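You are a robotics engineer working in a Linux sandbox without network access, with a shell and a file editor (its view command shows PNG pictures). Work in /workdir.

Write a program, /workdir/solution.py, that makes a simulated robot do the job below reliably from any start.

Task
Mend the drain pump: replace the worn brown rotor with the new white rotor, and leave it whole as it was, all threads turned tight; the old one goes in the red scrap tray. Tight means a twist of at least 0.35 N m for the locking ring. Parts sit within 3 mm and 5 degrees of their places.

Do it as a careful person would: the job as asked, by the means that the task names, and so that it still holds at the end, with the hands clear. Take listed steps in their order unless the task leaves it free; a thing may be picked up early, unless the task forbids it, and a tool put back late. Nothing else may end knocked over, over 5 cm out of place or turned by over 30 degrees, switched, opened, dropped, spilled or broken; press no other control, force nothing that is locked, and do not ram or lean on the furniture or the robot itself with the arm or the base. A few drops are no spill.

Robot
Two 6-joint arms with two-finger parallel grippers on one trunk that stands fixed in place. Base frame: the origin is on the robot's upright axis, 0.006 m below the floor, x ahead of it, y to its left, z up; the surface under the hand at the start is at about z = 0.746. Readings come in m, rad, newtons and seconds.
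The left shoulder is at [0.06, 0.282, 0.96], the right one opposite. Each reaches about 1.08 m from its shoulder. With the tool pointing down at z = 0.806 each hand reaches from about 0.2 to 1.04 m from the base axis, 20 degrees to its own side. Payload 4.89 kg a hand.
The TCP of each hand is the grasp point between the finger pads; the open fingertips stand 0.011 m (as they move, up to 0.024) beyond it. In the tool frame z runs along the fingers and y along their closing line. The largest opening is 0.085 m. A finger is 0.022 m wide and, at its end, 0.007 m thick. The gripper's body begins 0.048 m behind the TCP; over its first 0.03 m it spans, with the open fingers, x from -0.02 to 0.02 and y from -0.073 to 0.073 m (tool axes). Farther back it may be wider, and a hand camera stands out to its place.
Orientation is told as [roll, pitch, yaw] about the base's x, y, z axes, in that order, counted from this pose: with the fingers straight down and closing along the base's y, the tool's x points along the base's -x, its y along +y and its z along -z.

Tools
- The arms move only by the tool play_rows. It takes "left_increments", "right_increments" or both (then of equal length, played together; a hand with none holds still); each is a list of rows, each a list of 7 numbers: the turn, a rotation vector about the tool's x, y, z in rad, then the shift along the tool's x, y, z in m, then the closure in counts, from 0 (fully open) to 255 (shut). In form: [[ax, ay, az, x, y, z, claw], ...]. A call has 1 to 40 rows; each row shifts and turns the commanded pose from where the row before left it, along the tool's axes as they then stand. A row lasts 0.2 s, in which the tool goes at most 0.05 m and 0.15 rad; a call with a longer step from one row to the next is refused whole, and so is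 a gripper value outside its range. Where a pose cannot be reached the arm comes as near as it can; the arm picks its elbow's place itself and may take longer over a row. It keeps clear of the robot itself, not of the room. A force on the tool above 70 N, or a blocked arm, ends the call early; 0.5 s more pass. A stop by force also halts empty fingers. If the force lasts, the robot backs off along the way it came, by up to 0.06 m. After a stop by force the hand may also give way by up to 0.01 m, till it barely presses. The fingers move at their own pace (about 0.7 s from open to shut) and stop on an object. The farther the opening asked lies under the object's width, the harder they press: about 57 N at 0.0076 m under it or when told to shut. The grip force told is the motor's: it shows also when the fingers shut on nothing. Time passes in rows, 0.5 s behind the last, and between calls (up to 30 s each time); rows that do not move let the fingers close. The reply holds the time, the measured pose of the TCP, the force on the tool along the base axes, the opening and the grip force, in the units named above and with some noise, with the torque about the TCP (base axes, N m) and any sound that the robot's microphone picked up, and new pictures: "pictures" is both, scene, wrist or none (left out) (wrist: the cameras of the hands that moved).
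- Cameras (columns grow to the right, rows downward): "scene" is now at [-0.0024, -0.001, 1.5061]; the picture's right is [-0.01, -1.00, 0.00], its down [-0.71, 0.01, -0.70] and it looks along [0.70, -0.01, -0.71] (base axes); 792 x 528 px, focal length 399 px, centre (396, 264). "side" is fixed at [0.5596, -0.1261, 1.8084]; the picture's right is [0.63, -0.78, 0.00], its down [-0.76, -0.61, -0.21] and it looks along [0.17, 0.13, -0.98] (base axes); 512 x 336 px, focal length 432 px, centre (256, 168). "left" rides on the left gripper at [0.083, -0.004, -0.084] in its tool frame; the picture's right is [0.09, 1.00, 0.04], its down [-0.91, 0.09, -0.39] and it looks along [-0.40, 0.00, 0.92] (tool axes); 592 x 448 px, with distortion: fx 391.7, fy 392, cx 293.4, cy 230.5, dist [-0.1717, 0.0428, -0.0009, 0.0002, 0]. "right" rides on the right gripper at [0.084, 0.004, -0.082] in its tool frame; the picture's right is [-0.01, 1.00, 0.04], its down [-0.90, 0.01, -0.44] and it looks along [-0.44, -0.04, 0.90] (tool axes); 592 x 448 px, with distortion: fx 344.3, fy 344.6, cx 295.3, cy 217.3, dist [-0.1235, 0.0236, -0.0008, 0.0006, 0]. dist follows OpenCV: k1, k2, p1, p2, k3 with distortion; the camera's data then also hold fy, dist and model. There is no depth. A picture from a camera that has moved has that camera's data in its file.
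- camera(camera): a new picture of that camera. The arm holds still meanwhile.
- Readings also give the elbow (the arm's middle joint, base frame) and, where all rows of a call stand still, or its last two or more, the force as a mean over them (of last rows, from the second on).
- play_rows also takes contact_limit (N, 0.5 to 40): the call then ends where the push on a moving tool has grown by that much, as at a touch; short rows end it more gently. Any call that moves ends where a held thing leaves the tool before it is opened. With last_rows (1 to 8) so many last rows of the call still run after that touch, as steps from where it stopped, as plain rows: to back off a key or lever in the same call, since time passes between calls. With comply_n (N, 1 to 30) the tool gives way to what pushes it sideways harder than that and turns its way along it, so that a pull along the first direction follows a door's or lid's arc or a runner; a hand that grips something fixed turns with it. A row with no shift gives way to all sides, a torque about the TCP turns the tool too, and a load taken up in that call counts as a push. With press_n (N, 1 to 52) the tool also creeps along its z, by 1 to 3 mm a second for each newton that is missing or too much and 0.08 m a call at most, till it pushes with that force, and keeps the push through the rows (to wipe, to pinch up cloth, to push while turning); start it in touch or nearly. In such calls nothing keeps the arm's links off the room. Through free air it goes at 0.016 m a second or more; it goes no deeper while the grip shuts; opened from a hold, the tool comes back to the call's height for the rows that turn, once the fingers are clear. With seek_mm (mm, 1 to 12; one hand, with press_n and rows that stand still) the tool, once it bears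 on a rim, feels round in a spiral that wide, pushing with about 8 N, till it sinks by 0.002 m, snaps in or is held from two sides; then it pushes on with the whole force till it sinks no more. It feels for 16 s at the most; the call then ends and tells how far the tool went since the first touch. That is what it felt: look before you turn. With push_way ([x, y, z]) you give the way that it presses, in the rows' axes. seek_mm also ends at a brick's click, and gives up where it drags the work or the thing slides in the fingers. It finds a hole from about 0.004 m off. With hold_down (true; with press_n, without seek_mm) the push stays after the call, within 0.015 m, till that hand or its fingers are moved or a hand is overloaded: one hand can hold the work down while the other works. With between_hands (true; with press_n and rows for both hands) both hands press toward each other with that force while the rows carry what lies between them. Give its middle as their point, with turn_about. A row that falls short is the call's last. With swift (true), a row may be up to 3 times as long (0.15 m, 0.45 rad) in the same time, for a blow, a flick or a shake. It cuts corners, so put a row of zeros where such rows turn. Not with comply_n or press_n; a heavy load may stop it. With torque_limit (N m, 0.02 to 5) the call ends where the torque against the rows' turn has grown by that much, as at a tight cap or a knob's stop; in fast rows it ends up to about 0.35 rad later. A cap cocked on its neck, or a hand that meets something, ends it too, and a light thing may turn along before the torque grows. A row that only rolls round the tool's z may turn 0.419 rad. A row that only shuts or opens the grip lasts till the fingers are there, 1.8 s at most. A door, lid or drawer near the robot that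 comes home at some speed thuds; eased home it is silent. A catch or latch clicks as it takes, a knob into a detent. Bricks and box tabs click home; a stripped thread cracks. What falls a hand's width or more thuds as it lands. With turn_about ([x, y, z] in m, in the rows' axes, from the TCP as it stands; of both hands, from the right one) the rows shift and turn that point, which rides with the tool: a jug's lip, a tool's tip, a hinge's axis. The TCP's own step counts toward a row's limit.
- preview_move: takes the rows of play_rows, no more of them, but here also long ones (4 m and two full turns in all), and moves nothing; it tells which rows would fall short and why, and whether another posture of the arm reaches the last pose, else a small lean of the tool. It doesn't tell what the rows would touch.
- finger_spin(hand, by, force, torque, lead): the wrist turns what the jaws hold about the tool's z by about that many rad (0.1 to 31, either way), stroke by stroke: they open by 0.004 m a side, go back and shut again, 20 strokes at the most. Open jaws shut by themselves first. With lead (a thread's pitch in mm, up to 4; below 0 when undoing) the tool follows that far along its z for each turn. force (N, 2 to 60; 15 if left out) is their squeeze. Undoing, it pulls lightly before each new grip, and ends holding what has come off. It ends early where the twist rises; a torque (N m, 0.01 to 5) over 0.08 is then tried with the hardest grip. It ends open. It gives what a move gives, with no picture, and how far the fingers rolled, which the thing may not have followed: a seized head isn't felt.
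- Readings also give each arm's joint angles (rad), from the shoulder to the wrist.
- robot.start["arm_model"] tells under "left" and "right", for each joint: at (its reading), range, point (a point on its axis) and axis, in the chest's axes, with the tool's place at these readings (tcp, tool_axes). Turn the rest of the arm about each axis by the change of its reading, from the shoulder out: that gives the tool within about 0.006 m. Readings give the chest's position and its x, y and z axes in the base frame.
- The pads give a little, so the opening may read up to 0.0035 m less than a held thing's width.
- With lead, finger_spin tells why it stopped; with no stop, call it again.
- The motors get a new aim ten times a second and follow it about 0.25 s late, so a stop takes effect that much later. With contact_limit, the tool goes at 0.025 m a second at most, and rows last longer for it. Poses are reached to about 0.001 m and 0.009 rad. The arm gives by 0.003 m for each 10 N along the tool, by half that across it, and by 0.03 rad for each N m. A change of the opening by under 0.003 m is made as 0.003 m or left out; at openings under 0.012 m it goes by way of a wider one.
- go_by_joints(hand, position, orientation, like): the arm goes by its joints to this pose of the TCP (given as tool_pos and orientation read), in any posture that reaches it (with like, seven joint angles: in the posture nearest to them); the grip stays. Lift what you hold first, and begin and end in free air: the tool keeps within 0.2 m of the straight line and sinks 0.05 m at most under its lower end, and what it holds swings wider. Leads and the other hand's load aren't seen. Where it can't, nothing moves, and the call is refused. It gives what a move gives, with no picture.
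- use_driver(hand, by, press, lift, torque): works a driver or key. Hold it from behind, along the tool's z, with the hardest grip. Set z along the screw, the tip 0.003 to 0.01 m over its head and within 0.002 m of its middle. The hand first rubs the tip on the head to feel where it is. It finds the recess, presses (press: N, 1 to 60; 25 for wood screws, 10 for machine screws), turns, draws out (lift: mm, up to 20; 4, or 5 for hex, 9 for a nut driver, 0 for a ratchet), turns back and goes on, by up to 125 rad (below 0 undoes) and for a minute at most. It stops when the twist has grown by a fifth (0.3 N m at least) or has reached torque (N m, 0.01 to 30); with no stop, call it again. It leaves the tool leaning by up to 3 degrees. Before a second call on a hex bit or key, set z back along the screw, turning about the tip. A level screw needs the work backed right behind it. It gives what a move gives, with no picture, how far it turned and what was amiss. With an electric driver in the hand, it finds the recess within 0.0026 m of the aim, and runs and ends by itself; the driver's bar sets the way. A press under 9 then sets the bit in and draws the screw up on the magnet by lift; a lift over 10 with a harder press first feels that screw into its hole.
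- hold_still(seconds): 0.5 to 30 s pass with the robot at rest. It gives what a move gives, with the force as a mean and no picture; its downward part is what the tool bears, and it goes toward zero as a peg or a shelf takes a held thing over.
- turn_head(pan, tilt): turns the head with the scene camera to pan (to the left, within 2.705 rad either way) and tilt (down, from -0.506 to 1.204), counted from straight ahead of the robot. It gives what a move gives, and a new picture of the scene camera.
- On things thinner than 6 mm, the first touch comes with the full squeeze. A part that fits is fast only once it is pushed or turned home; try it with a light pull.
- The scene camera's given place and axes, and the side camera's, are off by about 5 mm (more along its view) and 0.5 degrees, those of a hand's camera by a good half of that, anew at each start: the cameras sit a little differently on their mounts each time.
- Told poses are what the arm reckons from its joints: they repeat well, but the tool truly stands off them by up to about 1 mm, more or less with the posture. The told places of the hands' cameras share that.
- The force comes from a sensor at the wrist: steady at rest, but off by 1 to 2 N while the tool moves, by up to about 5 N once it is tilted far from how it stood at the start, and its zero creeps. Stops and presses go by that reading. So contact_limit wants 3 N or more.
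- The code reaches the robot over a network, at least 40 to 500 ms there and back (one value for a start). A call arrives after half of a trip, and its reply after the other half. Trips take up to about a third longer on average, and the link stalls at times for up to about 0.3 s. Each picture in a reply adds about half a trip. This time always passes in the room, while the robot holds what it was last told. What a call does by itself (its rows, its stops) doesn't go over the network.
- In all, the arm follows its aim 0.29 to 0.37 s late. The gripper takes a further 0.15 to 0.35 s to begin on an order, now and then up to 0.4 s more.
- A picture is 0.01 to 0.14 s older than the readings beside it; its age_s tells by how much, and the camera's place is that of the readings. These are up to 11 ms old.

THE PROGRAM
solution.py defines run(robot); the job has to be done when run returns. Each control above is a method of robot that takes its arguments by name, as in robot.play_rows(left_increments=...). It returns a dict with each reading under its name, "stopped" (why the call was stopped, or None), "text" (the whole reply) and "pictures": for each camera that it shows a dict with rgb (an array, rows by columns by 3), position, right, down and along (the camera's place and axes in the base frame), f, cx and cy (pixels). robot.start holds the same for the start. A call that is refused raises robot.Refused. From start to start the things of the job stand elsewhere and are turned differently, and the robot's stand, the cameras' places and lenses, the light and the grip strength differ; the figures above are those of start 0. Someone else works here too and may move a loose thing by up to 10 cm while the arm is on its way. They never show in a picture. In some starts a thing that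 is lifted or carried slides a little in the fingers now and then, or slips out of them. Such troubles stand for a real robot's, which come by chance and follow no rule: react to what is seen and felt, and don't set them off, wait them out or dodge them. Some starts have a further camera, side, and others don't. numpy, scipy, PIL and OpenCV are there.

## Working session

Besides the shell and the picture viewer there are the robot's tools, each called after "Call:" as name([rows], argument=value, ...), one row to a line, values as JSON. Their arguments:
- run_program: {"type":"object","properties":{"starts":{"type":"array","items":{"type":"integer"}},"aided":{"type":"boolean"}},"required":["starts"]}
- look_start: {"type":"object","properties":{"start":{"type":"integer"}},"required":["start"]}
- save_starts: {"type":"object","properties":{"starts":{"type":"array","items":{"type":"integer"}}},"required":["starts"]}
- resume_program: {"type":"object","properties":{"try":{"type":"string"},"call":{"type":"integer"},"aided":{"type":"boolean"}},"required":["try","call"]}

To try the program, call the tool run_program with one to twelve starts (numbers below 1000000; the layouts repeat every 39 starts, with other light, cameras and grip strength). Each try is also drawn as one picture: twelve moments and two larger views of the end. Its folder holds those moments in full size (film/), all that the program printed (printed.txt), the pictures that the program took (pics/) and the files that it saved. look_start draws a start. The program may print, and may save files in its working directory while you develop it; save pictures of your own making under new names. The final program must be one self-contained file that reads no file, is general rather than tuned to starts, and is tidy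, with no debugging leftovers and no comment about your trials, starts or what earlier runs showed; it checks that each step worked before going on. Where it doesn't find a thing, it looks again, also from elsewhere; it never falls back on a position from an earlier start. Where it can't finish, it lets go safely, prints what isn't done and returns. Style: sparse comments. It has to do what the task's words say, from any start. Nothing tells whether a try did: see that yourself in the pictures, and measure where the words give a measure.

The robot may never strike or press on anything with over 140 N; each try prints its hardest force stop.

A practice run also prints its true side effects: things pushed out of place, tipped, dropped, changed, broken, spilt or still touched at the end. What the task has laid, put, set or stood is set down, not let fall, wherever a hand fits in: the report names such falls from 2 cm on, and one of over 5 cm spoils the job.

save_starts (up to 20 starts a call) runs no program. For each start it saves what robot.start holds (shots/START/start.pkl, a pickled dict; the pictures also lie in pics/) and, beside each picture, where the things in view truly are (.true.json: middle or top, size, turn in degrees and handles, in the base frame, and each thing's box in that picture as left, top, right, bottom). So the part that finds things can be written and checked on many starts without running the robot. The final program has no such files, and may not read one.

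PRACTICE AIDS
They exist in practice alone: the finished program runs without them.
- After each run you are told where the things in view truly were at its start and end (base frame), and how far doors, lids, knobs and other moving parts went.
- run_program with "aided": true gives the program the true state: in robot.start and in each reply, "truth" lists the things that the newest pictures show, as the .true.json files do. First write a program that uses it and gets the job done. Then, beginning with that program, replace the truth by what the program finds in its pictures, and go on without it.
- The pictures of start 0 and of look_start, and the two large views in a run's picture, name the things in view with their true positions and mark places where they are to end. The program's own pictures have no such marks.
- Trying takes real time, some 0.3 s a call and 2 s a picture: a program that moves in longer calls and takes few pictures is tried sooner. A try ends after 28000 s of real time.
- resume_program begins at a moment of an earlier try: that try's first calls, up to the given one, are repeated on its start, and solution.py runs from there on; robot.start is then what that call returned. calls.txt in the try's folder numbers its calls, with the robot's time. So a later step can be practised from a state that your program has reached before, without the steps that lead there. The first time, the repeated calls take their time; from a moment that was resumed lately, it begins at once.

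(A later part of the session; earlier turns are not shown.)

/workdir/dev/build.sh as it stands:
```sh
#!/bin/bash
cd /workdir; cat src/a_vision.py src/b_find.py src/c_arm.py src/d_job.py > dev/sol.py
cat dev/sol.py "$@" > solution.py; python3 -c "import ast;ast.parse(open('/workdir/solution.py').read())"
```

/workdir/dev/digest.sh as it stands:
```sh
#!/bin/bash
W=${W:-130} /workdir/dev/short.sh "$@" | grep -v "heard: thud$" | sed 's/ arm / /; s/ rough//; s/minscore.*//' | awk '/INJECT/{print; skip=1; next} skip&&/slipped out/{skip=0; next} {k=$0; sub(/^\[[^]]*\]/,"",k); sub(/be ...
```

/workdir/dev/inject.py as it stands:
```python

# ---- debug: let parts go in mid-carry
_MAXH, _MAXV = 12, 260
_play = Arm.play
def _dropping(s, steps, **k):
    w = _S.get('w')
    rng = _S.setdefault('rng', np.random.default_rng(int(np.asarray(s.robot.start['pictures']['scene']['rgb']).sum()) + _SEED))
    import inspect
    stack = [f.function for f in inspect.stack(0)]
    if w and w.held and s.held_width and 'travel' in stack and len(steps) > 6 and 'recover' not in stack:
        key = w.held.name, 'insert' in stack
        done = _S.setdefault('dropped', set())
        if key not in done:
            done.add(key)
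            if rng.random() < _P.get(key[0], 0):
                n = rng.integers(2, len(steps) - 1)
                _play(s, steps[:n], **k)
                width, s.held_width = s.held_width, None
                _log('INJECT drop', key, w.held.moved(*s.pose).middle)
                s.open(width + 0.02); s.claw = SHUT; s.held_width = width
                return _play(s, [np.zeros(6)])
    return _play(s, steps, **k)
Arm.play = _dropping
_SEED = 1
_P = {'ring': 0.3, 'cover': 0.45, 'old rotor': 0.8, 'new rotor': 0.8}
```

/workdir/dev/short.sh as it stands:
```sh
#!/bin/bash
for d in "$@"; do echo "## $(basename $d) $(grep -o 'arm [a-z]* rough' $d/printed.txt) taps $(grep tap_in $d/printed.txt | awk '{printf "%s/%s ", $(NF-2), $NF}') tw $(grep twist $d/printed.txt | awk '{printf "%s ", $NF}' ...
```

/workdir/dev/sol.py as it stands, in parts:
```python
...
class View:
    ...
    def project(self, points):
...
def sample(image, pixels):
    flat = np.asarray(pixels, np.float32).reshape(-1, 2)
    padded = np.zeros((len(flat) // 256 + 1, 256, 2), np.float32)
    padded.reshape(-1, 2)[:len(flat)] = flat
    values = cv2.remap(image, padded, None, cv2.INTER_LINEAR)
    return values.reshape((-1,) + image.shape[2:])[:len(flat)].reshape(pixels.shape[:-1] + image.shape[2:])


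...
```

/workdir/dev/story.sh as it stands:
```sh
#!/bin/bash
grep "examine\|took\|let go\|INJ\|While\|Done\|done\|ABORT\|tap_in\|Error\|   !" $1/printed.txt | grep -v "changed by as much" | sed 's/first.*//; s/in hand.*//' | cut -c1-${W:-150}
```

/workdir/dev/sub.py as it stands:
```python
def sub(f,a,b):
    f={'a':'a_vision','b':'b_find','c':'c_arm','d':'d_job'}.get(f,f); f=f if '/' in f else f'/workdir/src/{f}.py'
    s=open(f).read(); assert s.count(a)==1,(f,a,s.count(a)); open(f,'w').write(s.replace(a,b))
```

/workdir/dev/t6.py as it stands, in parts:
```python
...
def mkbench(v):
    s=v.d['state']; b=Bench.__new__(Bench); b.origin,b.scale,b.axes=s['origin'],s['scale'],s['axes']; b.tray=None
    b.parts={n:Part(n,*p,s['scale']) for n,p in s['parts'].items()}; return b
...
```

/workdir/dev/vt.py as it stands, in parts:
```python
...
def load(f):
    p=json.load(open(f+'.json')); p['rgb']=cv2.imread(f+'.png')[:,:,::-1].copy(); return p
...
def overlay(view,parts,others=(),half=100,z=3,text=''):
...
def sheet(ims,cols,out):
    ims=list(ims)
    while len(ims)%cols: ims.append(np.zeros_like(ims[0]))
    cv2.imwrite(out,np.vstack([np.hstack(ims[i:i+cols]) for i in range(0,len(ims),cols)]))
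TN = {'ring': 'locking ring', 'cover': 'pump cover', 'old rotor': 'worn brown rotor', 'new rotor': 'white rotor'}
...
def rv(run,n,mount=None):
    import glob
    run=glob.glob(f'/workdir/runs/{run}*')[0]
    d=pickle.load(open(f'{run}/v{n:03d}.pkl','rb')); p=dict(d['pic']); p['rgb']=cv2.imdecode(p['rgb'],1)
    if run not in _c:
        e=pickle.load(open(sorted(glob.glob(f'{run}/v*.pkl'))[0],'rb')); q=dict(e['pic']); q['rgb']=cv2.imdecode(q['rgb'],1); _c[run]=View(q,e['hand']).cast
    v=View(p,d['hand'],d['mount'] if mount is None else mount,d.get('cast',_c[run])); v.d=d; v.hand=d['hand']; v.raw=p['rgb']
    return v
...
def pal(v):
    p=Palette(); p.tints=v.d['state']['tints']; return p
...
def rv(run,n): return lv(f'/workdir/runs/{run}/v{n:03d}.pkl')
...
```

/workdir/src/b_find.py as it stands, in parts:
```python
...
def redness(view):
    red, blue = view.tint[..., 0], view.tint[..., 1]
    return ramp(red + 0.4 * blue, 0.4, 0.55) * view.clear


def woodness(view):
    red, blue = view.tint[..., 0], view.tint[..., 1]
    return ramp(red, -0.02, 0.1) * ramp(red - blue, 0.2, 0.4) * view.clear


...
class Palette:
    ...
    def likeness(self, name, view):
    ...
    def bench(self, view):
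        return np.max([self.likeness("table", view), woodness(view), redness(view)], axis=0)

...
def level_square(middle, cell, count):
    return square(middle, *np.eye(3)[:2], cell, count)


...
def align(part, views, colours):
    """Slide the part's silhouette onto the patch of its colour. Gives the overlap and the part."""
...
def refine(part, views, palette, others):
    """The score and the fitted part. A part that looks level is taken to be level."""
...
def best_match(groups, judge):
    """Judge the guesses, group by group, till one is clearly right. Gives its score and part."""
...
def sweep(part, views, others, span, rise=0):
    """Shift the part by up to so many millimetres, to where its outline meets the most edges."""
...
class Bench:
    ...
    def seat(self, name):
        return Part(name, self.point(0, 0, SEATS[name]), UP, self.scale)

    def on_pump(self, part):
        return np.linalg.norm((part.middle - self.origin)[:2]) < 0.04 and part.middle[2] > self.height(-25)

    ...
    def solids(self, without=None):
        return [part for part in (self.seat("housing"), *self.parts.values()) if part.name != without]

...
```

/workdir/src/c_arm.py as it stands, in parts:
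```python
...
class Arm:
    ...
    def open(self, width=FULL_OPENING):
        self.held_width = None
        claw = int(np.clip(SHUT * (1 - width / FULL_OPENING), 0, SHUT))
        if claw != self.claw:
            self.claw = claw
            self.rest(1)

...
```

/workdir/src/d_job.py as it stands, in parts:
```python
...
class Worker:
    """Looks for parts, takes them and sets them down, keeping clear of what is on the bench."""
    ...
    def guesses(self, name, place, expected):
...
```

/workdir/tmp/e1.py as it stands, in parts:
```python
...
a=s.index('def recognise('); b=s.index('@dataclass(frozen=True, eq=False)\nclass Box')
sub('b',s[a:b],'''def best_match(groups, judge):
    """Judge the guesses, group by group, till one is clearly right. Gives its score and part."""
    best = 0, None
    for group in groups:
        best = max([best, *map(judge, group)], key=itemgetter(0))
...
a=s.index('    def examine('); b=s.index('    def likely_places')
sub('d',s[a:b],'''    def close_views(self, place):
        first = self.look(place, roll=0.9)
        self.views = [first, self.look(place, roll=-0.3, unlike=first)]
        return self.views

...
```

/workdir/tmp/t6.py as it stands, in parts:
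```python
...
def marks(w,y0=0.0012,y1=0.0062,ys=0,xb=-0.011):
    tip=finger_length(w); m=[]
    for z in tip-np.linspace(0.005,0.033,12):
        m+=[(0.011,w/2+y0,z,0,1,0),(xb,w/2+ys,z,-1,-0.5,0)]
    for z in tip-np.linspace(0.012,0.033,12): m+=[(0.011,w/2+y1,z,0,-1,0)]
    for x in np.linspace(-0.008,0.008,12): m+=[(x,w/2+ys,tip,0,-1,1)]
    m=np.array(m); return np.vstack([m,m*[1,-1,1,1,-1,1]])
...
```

```bash
cd /workdir/dev && cat > t23.py <<'E'
from t6 import *
out={}
def aim(views):
    A=sum(np.eye(3)-np.outer(v.axes[:,2],v.axes[:,2]) for v in views); return np.linalg.solve(A,sum((np.eye(3)-np.outer(v.axes[:,2],v.axes[:,2]))@v.eye for v in views))
for run in sorted(glob.glob('/workdir/runs/02[45]_*')+glob.glob('/workdir/runs/036_*')):
    r=run.split('/')[-1]; N=len(glob.glob(run+'/v*.pkl')); done=set()
    n=1
    while n<N:
        d=pickle.load(open(f'{run}/v{n:03d}.pkl','rb'))
        if d['who'][1]!='close_views': n+=1; continue
        on=[k for k in TN if TN[k] in d['truth'] and np.linalg.norm((d['truth'][TN[k]]['centre']-d['state']['origin'])[:2])<0.01]
        kind=on[0] if on else 'empty'
        if kind not in done and kind in ('cover','new rotor'):
            views=[rv(r,n),rv(r,n+1)]; b=mkbench(views[0]); p=pal(views[0])
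            if np.linalg.norm(aim(views)-b.origin)<0.04:
                done.add(kind)
                for name in ['cover','new rotor']:
                    m=b.seat(name); o=b.solids(name)
                    if kind=='cover' and name=='new rotor': o=[x for x in o if x.name not in('cover','old rotor')]
                    cols=[p.marks(name,v) for v in views]
                    gs=[m,sweep(m,views,o,14,6)[1],sweep(m,views,o,3,8)[1],align(m,views,cols)[1]]
                    s=max(s*b.on_pump(q) for s,q in (refine(g,views,p,o) for g in gs))
                    out.setdefault((kind,name),[]).append(round(float(s),2))
        n+=2
for k,v in out.items(): print('on pump / sought:',k,sorted(v))
E
./py t23.py; cd ..; for n in cover ring "new rotor" "old rotor"; do echo -n "$n: "; grep -h "examine $n mid" runs/02[456]_*/printed.txt runs/036_*/printed.txt | sed 's/.*best \([0-9.]*\) of.*/\1/' | sort -n | awk '{a[NR]=$1} END{for(i=1;i<=12;i++) printf "%s ",a[i]; print "... n=" NR, "median", a[int(NR/2)]}'; done
```

```text
on pump / sought: ('cover', 'cover') [0.68, 0.74, 0.76, 0.77, 0.77, 0.78, 0.78, 0.78, 0.79, 0.79, 0.79, 0.8, 0.8, 0.81, 0.81, 0.81, 0.82, 0.83, 0.84, 0.84, 0.84, 0.85, 0.85, 0.86, 0.86, 0.86, 0.87, 0.87, 0.87, 0.88, 0.89, 0.89]
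on pump / sought: ('cover', 'new rotor') [0.17, 0.18, 0.18, 0.19, 0.2, 0.22, 0.22, 0.22, 0.23, 0.23, 0.23, 0.23, 0.24, 0.24, 0.24, 0.25, 0.25, 0.25, 0.25, 0.26, 0.26, 0.27, 0.27, 0.28, 0.3, 0.3, 0.3, 0.31, 0.33, 0.35, 0.36, 0.4]
on pump / sought: ('new rotor', 'cover') [0.26, 0.27, 0.28, 0.28, 0.29, 0.29, 0.29, 0.29, 0.3, 0.3, 0.3, 0.31, 0.31, 0.31, 0.32, 0.32, 0.32, 0.32, 0.33, 0.33, 0.33, 0.33, 0.34, 0.35, 0.36, 0.36, 0.36, 0.37, 0.37, 0.4, 0.41, 0.45]
on pump / sought: ('new rotor', 'new rotor') [0.68, 0.7, 0.71, 0.71, 0.72, 0.72, 0.72, 0.73, 0.73, 0.73, 0.74, 0.74, 0.74, 0.75, 0.75, 0.76, 0.76, 0.76, 0.78, 0.78, 0.78, 0.78, 0.8, 0.8, 0.8, 0.81, 0.81, 0.82, 0.82, 0.83, 0.83, 0.85]
cover: 0.38 0.4 0.54 0.58 0.59 0.6 0.6 0.6 0.6 0.6 0.61 0.62 ... n=198 median 0.81
ring: 0.49 0.6 0.65 0.67 0.68 0.68 0.68 0.68 0.68 0.68 0.69 0.69 ... n=197 median 0.8
new rotor: 0.5 0.5 0.54 0.54 0.6 0.61 0.62 0.64 0.64 0.65 0.66 0.66 ... n=142 median 0.77
old rotor: 0.35 0.38 0.42 0.44 0.46 0.47 0.47 0.47 0.48 0.48 0.5 0.52 ... n=115 median 0.65
```

```bash
cd /workdir; for n in cover ring "new rotor" "old rotor"; do echo -n "$n: "; grep -h "hold $n mid" runs/02[456]_*/printed.txt runs/036_*/printed.txt | sed 's/.*best \([0-9.]*\) of.*/\1/' | sort -n | awk '{a[NR]=$1} END{for(i=1;i<=12;i++) printf "%s ",a[i]; print "... n=" NR, "q1", a[int(NR/4)], "median", a[int(NR/2)]}'; done; grep "examine \(ring\|cover\|new rotor\) mid.*best 0.\([34]\|5[0-4 ]\)" runs/02[456]_*/printed.txt runs/036_*/printed.txt | sed 's/printed.txt//; s/first.*//' | cut -c1-190
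```

```text
cover: 0.58 0.59 0.6 0.62 0.63 0.64 0.65 0.65 0.66 0.66 0.67 0.67 ... n=165 q1 0.73 median 0.78
ring: 0.34 0.44 0.48 0.5 0.51 0.53 0.54 0.56 0.56 0.57 0.57 0.57 ... n=164 q1 0.67 median 0.74
new rotor: 0.27 0.37 0.37 0.49 0.5 0.52 0.53 0.53 0.54 0.54 0.54 0.54 ... n=110 q1 0.59 median 0.7
old rotor: 0.54 0.55 0.56 0.57 0.57 0.58 0.58 0.58 0.58 0.6 0.6 0.6 ... n=90 q1 0.65 median 0.73
runs/025_start16/:[ 157.6 c67 v19] examine ring mid [ 0.6334 -0.0661  0.7528] tilt 0.0  ERR [-0.6 -0.1  5.8] truetilt 0 yaw 39.0 best 0.49 of 2 
runs/026_start31/:[ 471.4 c196 v72] examine new rotor mid [ 0.7947 -0.208   0.7625] tilt 78.6  ERR [0.7 1.  2.5] truetilt 79 yaw -36.0 best 0.54 of 11 
runs/026_start33/:[ 342.6 c160 v53] examine new rotor mid [ 0.8655 -0.1789  0.7714] tilt 76.0  ERR [-0.5  1.1  0.4] truetilt 76 yaw 114.0 best 0.5 of 32 
runs/026_start35/:[ 299.0 c156 v49] examine new rotor mid [0.7798 0.0235 0.8119] tilt 0.0  ERR [-1.2 -0.5 -0.1] truetilt 0 yaw -159.0 best 0.5 of 6 
runs/036_start41/:[ 341.2 c170 v55] examine new rotor mid [ 0.7527 -0.2577  0.7605] tilt 74.7  ERR [-0.3 -0.7  0.5] truetilt 76 yaw 124.0 best 0.54 of 14 
runs/036_start57/:[ 482.9 c218 v72] examine cover mid [ 0.7529 -0.0817  0.848 ] tilt 4.7  ERR [-98.1 -60.7  71. ] truetilt 108 yaw -71.0 best 0.54 of 63 
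runs/036_start96/:[ 460.8 c151 v55] examine cover mid [ 0.2889 -0.1711  0.7649] tilt 106.6  ERR [-10.1 127.9 738.9] truetilt 108 yaw 45.0 best 0.4 of 105 
runs/036_start96/:[1025.4 c309 v118] examine cover mid [ 0.2104 -0.0764  0.7693] tilt 107.8  ERR [-88.6 222.6 743.3] truetilt 108 yaw 45.0 best 0.38 of 103 
```

```bash
cd /workdir; grep "ring" runs/025_start16/printed.txt | grep "examine\|let go\|hold" | cut -c1-200; cd dev; cat > t24.py <<'E'
from t6 import *
views=[rv('025_start16',18),rv('025_start16',19)]
b=mkbench(views[0]); p=pal(views[0]); w=Worker(None,b); w.palette=p; w.views=views
exp=b.parts['ring']; ims=[]
for g in islice(w.guesses('ring',exp.middle,exp),2):
    for x in g:
        s,q=refine(x,views,p,b.solids('ring')); print(round(s,2),q.middle)
        ims+=[overlay(v,[q],half=90,z=1.5) for v in views]
sheet(ims,6,'/workdir/tmp/a.png')
E
./py t24.py
```

```text
[  58.0 c25 v12] examine ring mid [0.7509 0.0464 0.8261] tilt 0.0  ERR [-0.1 -0.6  0.1] truetilt 0 yaw 155.0 best 0.8 of 2 first [0.8, 0.8]
[ 126.0 c54 v16] hold ring mid [0.7499 0.0458 0.8866] tilt 0.9  ERR [-0.1 -0.2 -0.4] truetilt 0 yaw 39.0 in hand [-0.1  0.2 17.9] [ 0.7 -0. ] best 0.63 of 11 first [0.22, 0.63]
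[ 132.1 c56 v17] hold ring mid [ 0.6395 -0.0656  0.7759] tilt 0.1  ERR [-0.5 -0.6 -1.1] truetilt 1 yaw 39.0 in hand [-0.1  0.1 13.9] [ 1.2 -0.1] best 0.8 of 11 first [0.34, 0.8]
[ 137.5 c59 v17] let go ring [ 0.6375 -0.0648  0.7459] F [-0.3 -0.2  1.1]
[ 157.6 c67 v19] examine ring mid [ 0.6334 -0.0661  0.7528] tilt 0.0  ERR [-0.6 -0.1  5.8] truetilt 0 yaw 39.0 best 0.49 of 2 first [0.47, 0.49]
[ 391.6 c185 v59] examine ring mid [ 0.6339 -0.066   0.7477] tilt 0.0  ERR [-0.1 -0.   0.7] truetilt 0 yaw 39.0 best 0.81 of 2 first [0.81, 0.81]
[ 404.4 c193 v62] hold ring mid [ 0.6334 -0.0661  0.7768] tilt 0.4  ERR [-0.6 -0.1 -0.2] truetilt 0 yaw 39.0 in hand [ 0.1  0.2 23.1] [ 0.6 -0.2] best 0.84 of 11 first [0.2, 0.43]
[ 410.5 c195 v63] hold ring mid [0.7515 0.0467 0.8826] tilt 0.4  ERR [ 0.5  0.7 -0.4] truetilt 0 yaw 45.0 in hand [-0.5  0.  23. ] [ 0.6 -0.2] best 0.78 of 11 first [0.22, 0.31]
[ 423.7 c201 v63] let go ring [0.7511 0.0464 0.8219] F [-0.24  0.66  1.65]
[ 436.1 c208 v65] examine ring mid [0.7508 0.0462 0.83  ] tilt 0.0  ERR [-0.2  0.2  0. ] truetilt 0 yaw 46.0 best 0.82 of 2 first [0.82, 0.81]
[ 560.2 c268 v67] let go ring [0.7518 0.0465 0.813 ] F [-0.38 -0.52  2.48]
[ 572.3 c275 v69] examine ring mid [0.7512 0.0467 0.825 ] tilt 2.1  ERR [ 0.2 -0.3 -0. ] truetilt 0 yaw -178.0 best 0.81 of 2 first [0.81, 0.78]
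0.51 [ 0.6334 -0.0661  0.7528]
0.84 [ 0.6338 -0.066   0.748 ]
0.84 [ 0.6338 -0.066   0.748 ]
```

View /workdir/tmp/a.png

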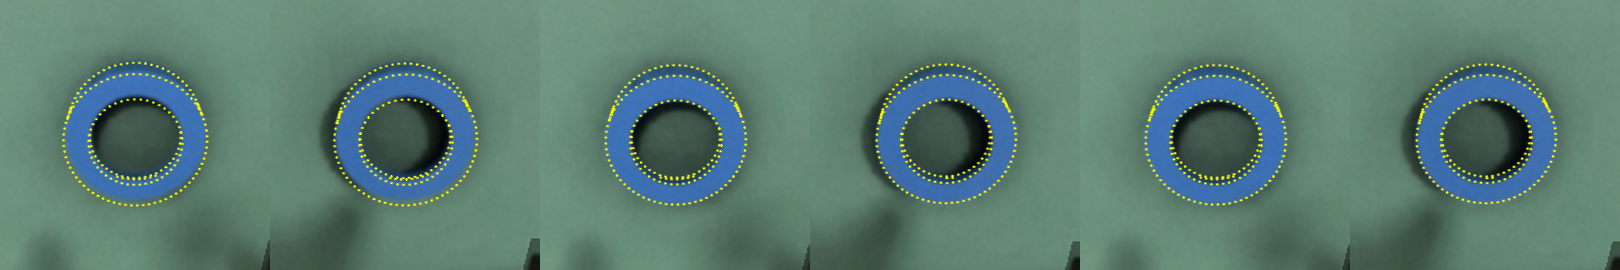

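```bash
cd /workdir/dev && cat > e2.py <<'E'
from sub import sub
sub('b','''    def bench(self, view):
        return np.max([self.likeness("table", view), woodness(view), redness(view)], axis=0)

''','')
sub('d','''            around = view.project(level_square(place, 0.01, 6))
            on_bench = sample(self.palette.bench(view), around).sum() > 0.3 * sample(view.clear, around).sum()
            if on_bench and (place - bench.origin) @ bench.axes[:, 1] < 0.2:
''','''            if bench.spans(place):
''')
sub('b','''    def admits(self, part):
''','''    def spans(self, place):
        """Whether the place lies between the robot's own room and the leaflet."""
        return place[0] > 0.31 and (place - self.origin) @ self.axes[:, 1] < 0.2

    def admits(self, part):
''')
sub('a','''CLEAR_MATCH, FAIR_MATCH = 0.5, 0.35
''','''# Shares of an outline that the pictures have to bear out.
CLEAR_MATCH, FAIR_MATCH = 0.5, 0.35
LEAST_MATCH = {"ring": 0.47, "cover": 0.51, "new rotor": 0.45, "old rotor": 0.35}
''')
sub('b','''def best_match(groups, judge):''','''def best_match(groups, judge, enough=CLEAR_MATCH):''')
sub('b','''        if best[0] > CLEAR_MATCH:''','''        if best[0] > enough:''')
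sub('d','''            return score * self.bench.admits(part), part

        return best_match(self.guesses(name, place, expected), judge)
''','''            in_sight = all(sample(view.clear, view.project(part.middle)) > 0.99 for view in views)
            return score * self.bench.admits(part) * (1 if in_sight else 0.75), part

        return best_match(self.guesses(name, place, expected), judge, LEAST_MATCH[name] + 0.13)
''')
sub('d','''            if closer[0] > FAIR_MATCH or score < CLEAR_MATCH:
                score, part = closer
        self.bench.parts.pop(name, None)
        if score > FAIR_MATCH:
''','''            if closer[0] > LEAST_MATCH[name] or score < LEAST_MATCH[name] + 0.13:
                score, part = closer
        self.bench.parts.pop(name, None)
        if score > LEAST_MATCH[name]:
''')
E
./py e2.py && cat mkresume.py && ./py mkresume.py 036_start57 79 6 && cat res.py && ./build.sh dev/debug.py dev/res.py
```

```text
import sys,pickle,base64
run,n,step=sys.argv[1],int(sys.argv[2]),int(sys.argv[3])
d=pickle.load(open(f'/workdir/runs/{run}/v{n:03d}.pkl','rb'))
side='left' if 'arm left' in open(f'/workdir/runs/{run}/printed.txt').read() else 'right'
blob=base64.b64encode(pickle.dumps((d['state'],d['mount'],d['cast']))).decode()
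open('/workdir/dev/res.py','w').write(f'''
import base64
def _restore(robot):
    st, mount, cast = _pk.loads(base64.b64decode("{blob}"))
    arm = Arm(robot, "{side}"); arm.mount, arm.cast = mount, cast
    arm.claw = int(np.clip(SHUT * (1 - arm.width / FULL_OPENING), 0, SHUT))
    b = Bench.__new__(Bench); b.origin, b.scale, b.axes, b.tray = st['origin'], st['scale'], st['axes'], None
    b.parts = {{n: Part(n, *p, st['scale']) for n, p in st['parts'].items()}}
    if st.get('tray'): b.tray = Box(*st['tray'])
    r = Repair(arm, b); r.palette.tints = st['tints']
    if st['held']: r.held = Part(*st['held'], st['scale']); arm.claw, arm.held_width = SHUT, arm.width
    return r
def _run(robot):
    r = _restore(robot)
    for title, step in r.steps()[{step}:{sys.argv[4] if len(sys.argv)>4 else ''}]:
        if not r.attempt(title, step):
            print("Not done", title); return
    print("Done")
''')
print('call',d['call'],d['who'][:5],list(d['state']['parts']))
call 238 ['look', 'close_views', 'match', 'examine', 'locate'] ['ring', 'old rotor', 'new rotor', 'cover']

import base64
def _restore(robot):
    st, mount, cast = _pk.loads(base64.b64decode("gASVoAUAAAAAAAB9lCiMBm9yaWdpbpSMFm51bXB5Ll9jb3JlLm11bHRpYXJyYXmUjAxfcmVjb25zdHJ1Y3SUk5SMBW51bXB5lIwHbmRhcnJheZSTlEsAhZRDAWKUh5RSlChLAUsDhZRoBYwFZHR5cGWUk5SMAmY4lImIh5RSlChLA4wBPJROTk5K/////0r/////SwB0lGKJQxinMq4kdhToP6FaAJKt/rS/XuXGTaJ26j+UdJRijAVzY2FsZZRoAowGc2NhbGFylJOUaA6MAmY4lImIh5RSlChLA2gSTk5OSv////9K/////0sAdJRiQwjLrh9CDRtQP5SGlFKUjARheGVzlGgEaAdLAIWUaAmHlFKUKEsBSwNLA4aUaBGJQ0gcFjxSt5HkPzpQz6Jvg+g/AAAAAAAAAAA6UM+ib4PovxwWPFK3keQ/AAAAAAAAAAAAAAAAAAAAAAAAAAAAAAAAAAAAAAAA8D+UdJRijAV0aW50c5R9lCiMBWNvdmVylGgEaAdLAIWUaAmHlFKUKEsBSwOFlGgOjAJmNJSJiIeUUpQoSwNoEk5OTkr/////Sv////9LAHSUYolDDJldrbyopK09rhGIQJR0lGKMBHdvb2SUaARoB0sAhZRoCYeUUpQoSwFLA4WUaDCJQwyeQGA+5UeDvroRlECUdJRijAV0YWJsZZRoBGgHSwCFlGgJh5RSlChLAUsDhZRoMIlDDHjQVL4W36G9po2NQJR0lGKMCW5ldyByb3RvcpRoBGgHSwCFlGgJh5RSlChLAUsDhZRoEYlDGHA9Cpc9GYI/ZmZmZpDPoT/NzMyMAs8SQJR0lGJ1jAR0cmF5lGgEaAdLAIWUaAmHlFKUKEsBSwOFlGgRiUMYPIq2EiRL5T+AEtnQxwSoP6VSAGYur+g/lHSUYmgEaAdLAIWUaAmHlFKUKEsBSwNLA4aUaBGJQ0i7ekiEZCPkvymjFTVh3ui/AAAAAAAAAAApoxU1Yd7oP7t6SIRkI+S/AAAAAAAAAAAAAAAAAAAAAAAAAAAAAAAA////////7z+UdJRiaARoB0sAhZRoCYeUUpQoSwFLA4WUaBGJQxjJdr6fGi+tP/T91HjpJrE/eekmMQisjD+UdJRih5SMBXBhcnRzlH2UKIwEcmluZ5RoBGgHSwCFlGgJh5RSlChLAUsDhZRoEYlDGEzae37njOQ/VyJGaBppxr/8ExWkrdjnP5R0lG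JoBGgHSwCFlGgJh5RSlChLAUsDhZRoEYlDGAAAAAAAAAAAAAAAAAAAAAAAAAAAAADwP5R0lGKGlIwJb2xkIHJvdG9ylGgEaAdLAIWUaAmHlFKUKEsBSwOFlGgRiUMYOXO+xdvF5T8z2YIXC5miPz4Pdf1zYeg/lHSUYmgEaAdLAIWUaAmHlFKUKEsBSwOFlGgRiUMYAAAAAAAAAAAAAAAAAAAAAAAAAAAAAPA/lHSUYoaUaEJoBGgHSwCFlGgJh5RSlChLAUsDhZRoEYlDGKcyriR2FOg/oVoAkq3+tL94Tv01wDvpP5R0lGJoBGgHSwCFlGgJh5RSlChLAUsDhZRoEYlDGAAAAAAAAAAAAAAAAAAAAAAAAAAAAADwP5R0lGKGlGgpaARoB0sAhZRoCYeUUpQoSwFLA4WUaBGJQxjDDgvDScLrP9xGbTnMk4S/GMZKSoMY6T+UdJRiaARoB0sAhZRoCYeUUpQoSwFLA4WUaBGJQxjFZnfRjejov6dFA29AcOG/u0praGvy07+UdJRihpR1jARoZWxklE51aARoB0sAhZRoCYeUUpQoSwFLBoWUaBGJQzB0Ue35oGwqv+bOrpb3xBK/X1/aLr9hYD95hKwO4g94vyuh5kfcGDC/3+CFB+Zycz+UdJRiaARoB0sAhZRoCYeUUpQoSwFLAoWUaDCJQwjW9Ak9LJndO5R0lGKHlC4="))
    arm = Arm(robot, "right"); arm.mount, arm.cast = mount, cast
    arm.claw = int(np.clip(SHUT * (1 - arm.width / FULL_OPENING), 0, SHUT))
    b = Bench.__new__(Bench); b.origin, b.scale, b.axes, b.tray = st['origin'], st['scale'], st['axes'], None
    b.parts = {n: Part(n, *p, st['scale']) for n, p in st['parts'].items()}
    if st.get('tray'): b.tray = Box(*st['tray'])
    r = Repair(arm, b); r.palette.tints = st['tints']
    if st['held']: r.held = Part(*st['held'], st['scale']); arm.claw, arm.held_width = SHUT, arm.width
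    return r
def _run(robot):
    r = _restore(robot)
    for title, step in r.steps()[6:]:
        if not r.attempt(title, step):
            print("Not done", title); return
    print("Done")
```

```bash
cd /workdir && diff <(cat tmp/src_036/*.py) <(cat src/*.py) | grep -c '^[<>]' && grep -n "LEAST_MATCH\|expect_fallen\|self.missed\|def spans" dev/sol.py | cut -c1-140 && tail -7 solution.py
```

```text
42
56:LEAST_MATCH = {"ring": 0.47, "cover": 0.51, "new rotor": 0.45, "old rotor": 0.35}
648:    def spans(self, place):
670:    def expect_fallen(self, part):
906:        self.held, self.views, self.missed = None, [], []
1014:        return best_match(self.guesses(name, place, expected), judge, LEAST_MATCH[name] + 0.13)
1022:            if closer[0] > LEAST_MATCH[name] or score < LEAST_MATCH[name] + 0.13:
1025:        if score > LEAST_MATCH[name]:
1107:                    cost += 2 * sum(alike(pose, other) for other in self.missed)
1137:        self.missed.append(grasp.pose)
1143:        self.missed.pop()
1274:            self.bench.expect_fallen(self.held.moved(*arm.pose))
    return r
def _run(robot):
    r = _restore(robot)
    for title, step in r.steps()[6:]:
        if not r.attempt(title, step):
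            print("Not done", title); return
    print("Done")
```

Call:
resume_program(try="036_start57", call=238, aided=true)

```text
start 57: the program ran to its end; ended at 841 s after 160 calls; force stops 0; side effects: none; picture: runs/037_start57/film.png
truly, at the start (base frame, m): white rotor middle [0.765, -0.263, 0.762], turned -164.0 degrees; pump cover middle [0.753, -0.082, 0.85], turned -50.0 degrees; locking ring middle [0.753, -0.082, 0.834], turned -50.0 degrees; worn brown rotor middle [0.753, -0.082, 0.817], turned -50.0 degrees; red scrap tray top [0.669, 0.05, 0.762], turned 130.0 degrees; red scrap tray middle [0.669, 0.05, 0.771], turned 130.0 degrees; long silver link middle [0.564, 0.325, 0.759], turned -147.0 degrees; pump motor middle [0.774, -0.077, 0.796], turned -50.0 degrees
truly, at the end (base frame, m): white rotor middle [0.754, -0.082, 0.817], turned -143.0 degrees; pump cover middle [0.754, -0.081, 0.849], turned -5.0 degrees; locking ring middle [0.754, -0.081, 0.834], turned -58.0 degrees; worn brown rotor middle [0.681, 0.037, 0.791], turned -47.0 degrees; red scrap tray top [0.67, 0.05, 0.762], turned 130.0 degrees; pump motor middle [0.775, -0.077, 0.796], turned -51.0 degrees; pump work board middle [0.784, -0.056, 0.762], turned -50.0 degrees; red scrap tray middle [0.67, 0.05, 0.771], turned 130.0 degrees; long silver link middle [0.564, 0.325, 0.759], turned -147.0 degrees
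```

```bash
cd /workdir && dev/story.sh runs/037_start57 | cut -c1-150; grep -n "INJECT\|closed on" runs/036_start39/printed.txt | head -6 | cut -c1-150; dev/story.sh runs/036_start39 | grep -B3 -m1 "closed on" | cut -c1-150
```

```text
[ 527.1 c4 v2] examine new rotor mid [ 0.7532 -0.0817  0.8162] tilt 0.0  ERR [ 0.2 -0.7 -0.8] truetilt 0 yaw -140.0 best 0.75 of 2 
[ 534.9 c8 v4] examine cover mid [ 0.8506 -0.0217  0.7771] tilt 108.3  ERR [-0.4 -0.7  0.1] truetilt 108 yaw -71.0 best 0.66 of 53 
[ 565.1 c17 v7] took cover slant 108 tilt 0 roll -0.29 w 0.0437 0.0492 
[ 581.3 c24 v9] let go cover [ 0.5589 -0.0728  0.7719] F [-0.4 -0.6  0.4]
[ 593.1 c31 v11] examine cover mid [ 0.5392 -0.0773  0.7643] tilt 107.6  ERR [ 0.2 -0.3 -0.7] truetilt 107 yaw -85.0 best 0.71 of 1 
[ 605.0 c39 v14] took cover slant 72 tilt 36 roll 0.01 w 0.0237 0.0256 
[ 622.6 c46 v16] let go cover [ 0.6523 -0.309   0.7521] F [-1.6  0.8  0. ]
[ 637.2 c53 v18] examine cover mid [ 0.6551 -0.309   0.7674] tilt 0.0  ERR [-0.9 -0.  -0.6] truetilt 0 yaw -5.0 best 0.88 of 4 
[ 645.8 c59 v20] took cover slant 0 tilt 0 roll -0.04 w 0.0244 0.0256 
[ 664.8 c69 v22] tap_in True -0.7 calls 2
[ 664.8 c69 v22] let go cover [ 0.7522 -0.0832  0.8304] F [-1.09 -0.01  1.87]
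[ 675.6 c76 v24] examine cover mid [ 0.753  -0.0823  0.8484] tilt 0.0  ERR [-0.  -0.3 -1.6] truetilt 0 yaw -3.0 best 0.87 of 2 
[ 683.8 c80 v26] examine ring mid [ 0.6423 -0.1747  0.7537] tilt 0.0  ERR [-0.7 -0.7 -0.3] truetilt 0 yaw 156.0 best 0.89 of 2 
[ 693.6 c87 v28] took ring slant 0 tilt 0 roll -0.08 w 0.0567 0.057 
[ 711.8 c96 v30] tap_in True -3.0 calls 2
[ 711.8 c96 v30] let go ring [ 0.7527 -0.0826  0.8299] F [-1.68 -1.58  2.19]
[ 723.0 c103 v32] examine ring mid [ 0.7528 -0.0822  0.8378] tilt 0.0  ERR [-0.2 -0.2 -1.2] truetilt 0 yaw 156.0 best 0.84 of 2 
[ 735.0 c108 v34] took ring slant 0 tilt 0 roll -2.8 w 0.0572 0.057 
[ 791.7 c123 v34]    ! stopped in row 13 (right hand): the torque grew by the amount asked
[ 815.2 c146 v34] let go ring [ 0.7533 -0.0818  0.8244] F [-1.85 -2.66  4.87]
[ 827.6 c153 v36] examine ring mid [ 0.7531 -0.0817  0.8338] tilt 0.0  ERR [-0.9 -0.7 -0.2] truetilt 0 yaw -58.0 best 0.85 of 2 
[ 837.8 c159 v39] examine old rotor mid [0.681  0.0366 0.7903] tilt 0.0  ERR [ 0.  -0.4 -0.7] truetilt 0 yaw -47.0 best 0.75 of 2 
Done
38:[ 202.1 c88 v25] INJECT drop ('cover', False) [ 0.6728 -0.0467  0.9191]
46:[ 253.8 c115 v35] INJECT drop ('old rotor', False) [ 0.737  -0.0158  0.8822]
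67:[ 360.4 c170 v55] INJECT drop ('new rotor', True) [ 0.8447 -0.1933  0.8762]
84:While trying to put back the cover: the fingers closed on 0.049 m instead of 0.053 m.
87:While trying to put back the cover: the fingers closed on 0.049 m instead of 0.053 m.
90:While trying to put back the cover: the fingers closed on 0.049 m instead of 0.053 m.
[ 414.3 c197 v63] let go new rotor [ 0.7586 -0.0406  0.7932] F [0.23 0.57 1.31]
[ 426.4 c204 v65] examine new rotor mid [ 0.7591 -0.0408  0.8234] tilt 0.5  ERR [0.1 0.2 0.4] truetilt 0 yaw 6.0 best 0.7 of 2 
[ 435.4 c208 v67] examine cover mid [ 0.6065 -0.1272  0.7669] tilt 107.5  ERR [ 0.5  0.8 -0.1] truetilt 107 yaw -18.0 best 0.62 of 1 
While trying to put back the cover: the fingers closed on 0.049 m instead of 0.053 m.
```

```bash
cd /workdir/dev && ./py mkresume.py 036_start39 66 6 && ./build.sh dev/debug.py dev/res.py
```

```text
call 206 ['look', 'close_views', 'match', 'examine', 'locate'] ['ring', 'cover', 'old rotor', 'new rotor']
```

Call:
resume_program(try="036_start39", call=206, aided=true)

```text
start 39: the program ran to its end; ended at 791 s after 166 calls; force stops 0; side effects: none; picture: runs/038_start39/film.png
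truly, at the start (base frame, m): white rotor middle [0.845, -0.194, 0.791], turned 3.0 degrees; pump cover middle [0.759, -0.041, 0.858], turned -44.0 degrees; locking ring middle [0.759, -0.041, 0.842], turned -44.0 degrees; red scrap tray top [0.64, 0.094, 0.763], turned 127.0 degrees; red scrap tray middle [0.64, 0.094, 0.772], turned 127.0 degrees; long silver link middle [0.543, 0.294, 0.759], turned -148.0 degrees; pump motor middle [0.781, -0.034, 0.8], turned -44.0 degrees; pump work board middle [0.789, -0.01, 0.764], turned -44.0 degrees
truly, at the end (base frame, m): white rotor middle [0.76, -0.04, 0.823], turned 4.0 degrees; pump cover middle [0.76, -0.04, 0.858], turned -111.0 degrees; locking ring middle [0.76, -0.04, 0.842], turned 150.0 degrees; worn brown rotor middle [0.64, 0.094, 0.794], turned -37.0 degrees; red scrap tray top [0.64, 0.094, 0.763], turned 126.0 degrees; pump motor middle [0.782, -0.033, 0.8], turned -44.0 degrees; pump work board middle [0.789, -0.009, 0.764], turned -44.0 degrees; red scrap tray middle [0.64, 0.094, 0.772], turned 126.0 degrees; long silver link middle [0.543, 0.294, 0.759], turned -148.0 degrees
```

```bash
cd /workdir && dev/digest.sh runs/038_start39 | cut -c1-150; sed -i "s/^_SEED = .*/_SEED = 2/; s/^_P = .*/_P = {'ring': 0.25, 'cover': 0.75, 'old rotor': 0.3, 'new rotor': 0.4}/" dev/inject.py && dev/build.sh dev/debug.py dev/inject.py && tail -2 solution.py
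```

```text
## 038_start39 right taps -3.4/6 -0.4/2  tw 0.34 0.5 0.71  
_SEED = 2
_P = {'ring': 0.25, 'cover': 0.75, 'old rotor': 0.3, 'new rotor': 0.4}
```

Call:
run_program(starts=[1,3,6,9,12,14,20,22,27,29], aided=true)

```text
start 1: the program ran to its end; ended at 527 s after 285 calls; force stops 0; side effects: none; picture: runs/039_start1/film.png
truly, at the start (base frame, m): white rotor middle [0.908, -0.215, 0.771], turned 59.0 degrees; pump cover middle [0.849, -0.019, 0.846], turned -49.0 degrees; locking ring middle [0.849, -0.019, 0.83], turned -49.0 degrees; red scrap tray top [0.762, 0.123, 0.758], turned 130.0 degrees; long silver link middle [0.69, 0.329, 0.755], turned -127.0 degrees; red scrap tray middle [0.762, 0.123, 0.766], turned 130.0 degrees
truly, at the end (base frame, m): white rotor middle [0.849, -0.019, 0.813], turned 57.0 degrees; pump cover middle [0.848, -0.019, 0.846], turned -56.0 degrees; locking ring middle [0.848, -0.019, 0.83], turned -16.0 degrees; worn brown rotor middle [0.761, 0.119, 0.787], turned -49.0 degrees; red scrap tray top [0.762, 0.123, 0.758], turned 130.0 degrees; pump motor middle [0.87, -0.015, 0.792], turned -50.0 degrees; pump work board middle [0.879, 0.007, 0.758], turned -49.0 degrees; red scrap tray middle [0.762, 0.123, 0.766], turned 130.0 degrees; brown carton back bottom flap middle [0.63, -0.114, 0.603], turned to 0.0 degrees (shut 90.0, open 0.0)
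truly, parts that move: brown carton back bottom flap turns from 90 (shut) to 0 (open) degrees: 0 at the start, 0 to 0 on the way, 0 at the end

start 3: the program ran to its end; ended at 610 s after 296 calls; force stops 0; side effects: none; picture: runs/039_start3/film.png
truly, at the start (base frame, m): white rotor middle [0.905, -0.15, 0.775], turned -173.0 degrees; pump cover middle [0.796, -0.021, 0.84], turned -41.0 degrees; locking ring middle [0.796, -0.021, 0.825], turned -173.0 degrees; worn brown rotor middle [0.796, -0.021, 0.806], turned -41.0 degrees; red scrap tray top [0.678, 0.081, 0.749], turned -40.0 degrees; long silver link middle [0.571, 0.31, 0.745], turned -88.0 degrees; red scrap tray middle [0.678, 0.081, 0.758], turned -40.0 degrees; pump motor middle [0.817, -0.014, 0.784], turned -41.0 degrees; pump work board middle [0.823, 0.01, 0.749], turned -41.0 degrees; drain pump leaflet middle [0.948, 0.254, 0.865], turned -42.0 degrees
truly, at the end (base frame, m): white rotor middle [0.797, -0.022, 0.806], turned -174.0 degrees; pump cover middle [0.797, -0.022, 0.839], turned -54.0 degrees; locking ring middle [0.797, -0.022, 0.824], turned -15.0 degrees; worn brown rotor middle [0.697, 0.058, 0.769], turned -26.0 degrees; red scrap tray top [0.679, 0.08, 0.749], turned -41.0 degrees; pump motor middle [0.818, -0.014, 0.784], turned -42.0 degrees; pump work board middle [0.824, 0.009, 0.749], turned -41.0 degrees; red scrap tray middle [0.679, 0.08, 0.758], turned -41.0 degrees; long silver link middle [0.571, 0.31, 0.745], turned -88.0 degrees

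start 6: the program ran to its end; ended at 903 s after 417 calls; force stops 0; side effects: none; picture: runs/039_start6/film.png
truly, at the start (base frame, m): white rotor middle [0.857, -0.11, 0.777], turned 92.0 degrees; pump cover middle [0.814, 0.043, 0.845], turned -47.0 degrees; locking ring middle [0.814, 0.043, 0.829], turned 80.0 degrees; red scrap tray top [0.697, 0.17, 0.75], turned 132.0 degrees; red scrap tray middle [0.697, 0.17, 0.759], turned 132.0 degrees; pump motor middle [0.836, 0.049, 0.786], turned -47.0 degrees; long silver link middle [0.59, 0.476, 0.745], turned -124.0 degrees
truly, at the end (base frame, m): white rotor middle [0.815, 0.043, 0.809], turned 80.0 degrees; pump cover middle [0.815, 0.043, 0.844], turned -61.0 degrees; locking ring middle [0.815, 0.043, 0.828], turned 9.0 degrees; worn brown rotor middle [0.695, 0.171, 0.781], turned -135.0 degrees; red scrap tray top [0.697, 0.169, 0.75], turned 132.0 degrees; pump motor middle [0.837, 0.048, 0.786], turned -48.0 degrees; pump work board middle [0.846, 0.072, 0.75], turned -47.0 degrees; red scrap tray middle [0.697, 0.169, 0.759], turned 132.0 degrees

start 9: the program ran to its end; ended at 687 s after 365 calls; force stops 0; side effects: none; picture: runs/039_start9/film.png
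truly, at the start (base frame, m): white rotor middle [0.789, -0.172, 0.762], turned 5.0 degrees; pump cover middle [0.775, -0.012, 0.839], turned -44.0 degrees; locking ring middle [0.775, -0.012, 0.823], turned -44.0 degrees; red scrap tray top [0.688, 0.127, 0.749], turned 131.0 degrees; long silver link middle [0.521, 0.399, 0.746], turned 179.0 degrees; red scrap tray middle [0.688, 0.127, 0.759], turned 131.0 degrees; drain pump leaflet middle [0.968, 0.23, 0.866], turned -35.0 degrees; pump motor middle [0.796, -0.006, 0.784], turned -44.0 degrees
truly, at the end (base frame, m): white rotor middle [0.776, -0.012, 0.805], turned 4.0 degrees; pump cover middle [0.776, -0.012, 0.839], turned -160.0 degrees; locking ring middle [0.776, -0.012, 0.823], turned 33.0 degrees; worn brown rotor middle [0.692, 0.126, 0.779], turned -50.0 degrees; red scrap tray top [0.689, 0.127, 0.749], turned 131.0 degrees; pump motor middle [0.797, -0.006, 0.784], turned -45.0 degrees; pump work board middle [0.804, 0.017, 0.749], turned -44.0 degrees; red scrap tray middle [0.689, 0.127, 0.759], turned 131.0 degrees; long silver link middle [0.521, 0.399, 0.746], turned 179.0 degrees

start 12: the program ran to its end; ended at 638 s after 309 calls; force stops 0; side effects: none; picture: runs/039_start12/film.png
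truly, at the start (base frame, m): white rotor middle [0.928, -0.143, 0.779], turned -170.0 degrees; pump cover middle [0.836, -0.005, 0.845], turned -45.0 degrees; locking ring middle [0.836, -0.005, 0.83], turned -170.0 degrees; red scrap tray top [0.724, 0.132, 0.753], turned 139.0 degrees; long silver link middle [0.633, 0.395, 0.748], turned -156.0 degrees; red scrap tray middle [0.724, 0.132, 0.762], turned 139.0 degrees
truly, at the end (base frame, m): white rotor middle [0.836, -0.005, 0.811], turned -171.0 degrees; pump cover middle [0.837, -0.005, 0.845], turned -164.0 degrees; locking ring middle [0.837, -0.005, 0.829], turned 163.0 degrees; worn brown rotor middle [0.732, 0.092, 0.77], turned -179.0 degrees; red scrap tray top [0.724, 0.132, 0.753], turned 139.0 degrees; pump motor middle [0.858, 0.001, 0.789], turned -46.0 degrees; pump work board middle [0.866, 0.025, 0.753], turned -45.0 degrees; red scrap tray middle [0.724, 0.132, 0.762], turned 139.0 degrees; long silver link middle [0.633, 0.395, 0.748], turned -156.0 degrees

start 14: the program ran to its end; ended at 943 s after 379 calls; force stops 0; side effects: none; picture: runs/039_start14/film.png
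truly, at the start (base frame, m): white rotor middle [0.88, -0.315, 0.78], turned -98.0 degrees; pump cover middle [0.776, -0.177, 0.843], turned -50.0 degrees; locking ring middle [0.776, -0.177, 0.828], turned 80.0 degrees; worn brown rotor middle [0.776, -0.177, 0.81], turned -50.0 degrees; red scrap tray top [0.686, -0.039, 0.754], turned 118.0 degrees; long silver link middle [0.555, 0.169, 0.751], turned -117.0 degrees; red scrap tray middle [0.686, -0.039, 0.763], turned 118.0 degrees; pump motor middle [0.797, -0.173, 0.789], turned -50.0 degrees
truly, at the end (base frame, m): white rotor middle [0.777, -0.176, 0.81], turned -99.0 degrees; pump cover middle [0.776, -0.176, 0.843], turned -56.0 degrees; locking ring middle [0.777, -0.177, 0.827], turned 168.0 degrees; worn brown rotor middle [0.69, -0.036, 0.784], turned -50.0 degrees; red scrap tray top [0.687, -0.039, 0.754], turned 118.0 degrees; pump motor middle [0.798, -0.173, 0.789], turned -51.0 degrees; pump work board middle [0.807, -0.151, 0.755], turned -50.0 degrees; red scrap tray middle [0.687, -0.039, 0.763], turned 118.0 degrees

start 20: the program ran to its end; ended at 775 s after 384 calls; force stops 0; side effects: none; picture: runs/039_start20/film.png
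truly, at the start (base frame, m): white rotor middle [0.964, -0.179, 0.78], turned -2.0 degrees; pump cover middle [0.805, -0.049, 0.846], turned -42.0 degrees; locking ring middle [0.805, -0.049, 0.832], turned -122.0 degrees; red scrap tray top [0.711, 0.09, 0.753], turned 138.0 degrees; red scrap tray middle [0.711, 0.09, 0.762], turned 138.0 degrees; long silver link middle [0.597, 0.365, 0.748], turned -85.0 degrees
truly, at the end (base frame, m): white rotor middle [0.805, -0.049, 0.811], turned -6.0 degrees; pump cover middle [0.805, -0.049, 0.846], turned -81.0 degrees; locking ring middle [0.805, -0.049, 0.83], turned -137.0 degrees; worn brown rotor middle [0.712, 0.092, 0.783], turned -41.0 degrees; red scrap tray top [0.711, 0.09, 0.753], turned 138.0 degrees; pump motor middle [0.827, -0.041, 0.789], turned -43.0 degrees; pump work board middle [0.833, -0.017, 0.753], turned -42.0 degrees; red scrap tray middle [0.711, 0.09, 0.762], turned 138.0 degrees; long silver link middle [0.597, 0.365, 0.748], turned -85.0 degrees

start 22: the program ran to its end; ended at 428 s after 207 calls; force stops 0; side effects: none; picture: runs/039_start22/film.png
truly, at the start (base frame, m): white rotor middle [0.87, -0.359, 0.786], turned -168.0 degrees; pump cover middle [0.837, -0.159, 0.847], turned -65.0 degrees; locking ring middle [0.837, -0.159, 0.833], turned -132.0 degrees; red scrap tray top [0.777, -0.022, 0.762], turned -59.0 degrees; long silver link middle [0.62, 0.206, 0.758], turned -160.0 degrees; red scrap tray middle [0.777, -0.022, 0.77], turned -59.0 degrees
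truly, at the end (base frame, m): white rotor middle [0.87, -0.359, 0.786], turned -168.0 degrees; pump cover middle [0.983, -0.159, 0.776], turned -126.0 degrees; locking ring middle [0.695, -0.227, 0.755], turned 113.0 degrees; worn brown rotor middle [0.84, -0.073, 0.774], turned -40.0 degrees; red scrap tray top [0.777, -0.021, 0.762], turned -59.0 degrees; pump motor middle [0.857, -0.16, 0.795], turned -64.0 degrees; red scrap tray middle [0.777, -0.021, 0.77], turned -59.0 degrees; pump work board middle [0.871, -0.142, 0.762], turned -65.0 degrees

start 27: the program ran to its end; ended at 762 s after 283 calls; force stops 0; side effects: pump cover on the floor; picture: runs/039_start27/film.png
truly, at the start (base frame, m): white rotor middle [0.887, -0.158, 0.787], turned -95.0 degrees; pump cover middle [0.814, -0.057, 0.849], turned -35.0 degrees; locking ring middle [0.814, -0.057, 0.834], turned -35.0 degrees; red scrap tray top [0.701, 0.045, 0.763], turned 145.0 degrees; long silver link middle [0.641, 0.363, 0.76], turned -142.0 degrees; red scrap tray middle [0.701, 0.045, 0.772], turned 145.0 degrees; drain pump leaflet middle [0.969, 0.23, 0.88], turned -44.0 degrees
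truly, at the end (base frame, m): white rotor middle [0.814, -0.057, 0.817], turned -97.0 degrees; pump cover middle [0.635, -0.951, 0.029], turned 53.0 degrees; locking ring middle [0.726, -0.186, 0.756], turned 155.0 degrees; red scrap tray top [0.702, 0.045, 0.763], turned 145.0 degrees; long silver link middle [0.641, 0.363, 0.76], turned -142.0 degrees

start 29: the program ran to its end; ended at 725 s after 369 calls; force stops 0; side effects: none; picture: runs/039_start29/film.png
truly, at the start (base frame, m): white rotor middle [0.594, -0.18, 0.769], turned -95.0 degrees; pump cover middle [0.627, 0.046, 0.839], turned -70.0 degrees; locking ring middle [0.627, 0.046, 0.826], turned 141.0 degrees; worn brown rotor middle [0.627, 0.046, 0.809], turned -70.0 degrees; red scrap tray top [0.604, 0.178, 0.758], turned -36.0 degrees; long silver link middle [0.688, 0.413, 0.755], turned -130.0 degrees; red scrap tray middle [0.604, 0.178, 0.767], turned -36.0 degrees; pump motor middle [0.647, 0.043, 0.789], turned -70.0 degrees; pump work board middle [0.662, 0.058, 0.757], turned -70.0 degrees
truly, at the end (base frame, m): white rotor middle [0.63, 0.046, 0.809], turned -99.0 degrees; pump cover middle [0.629, 0.047, 0.839], turned -47.0 degrees; locking ring middle [0.629, 0.046, 0.825], turned 68.0 degrees; worn brown rotor middle [0.611, 0.161, 0.785], turned -68.0 degrees; red scrap tray top [0.606, 0.178, 0.758], turned -36.0 degrees; pump motor middle [0.649, 0.043, 0.789], turned -71.0 degrees; pump work board middle [0.664, 0.059, 0.757], turned -70.0 degrees; red scrap tray middle [0.606, 0.178, 0.767], turned -36.0 degrees
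```

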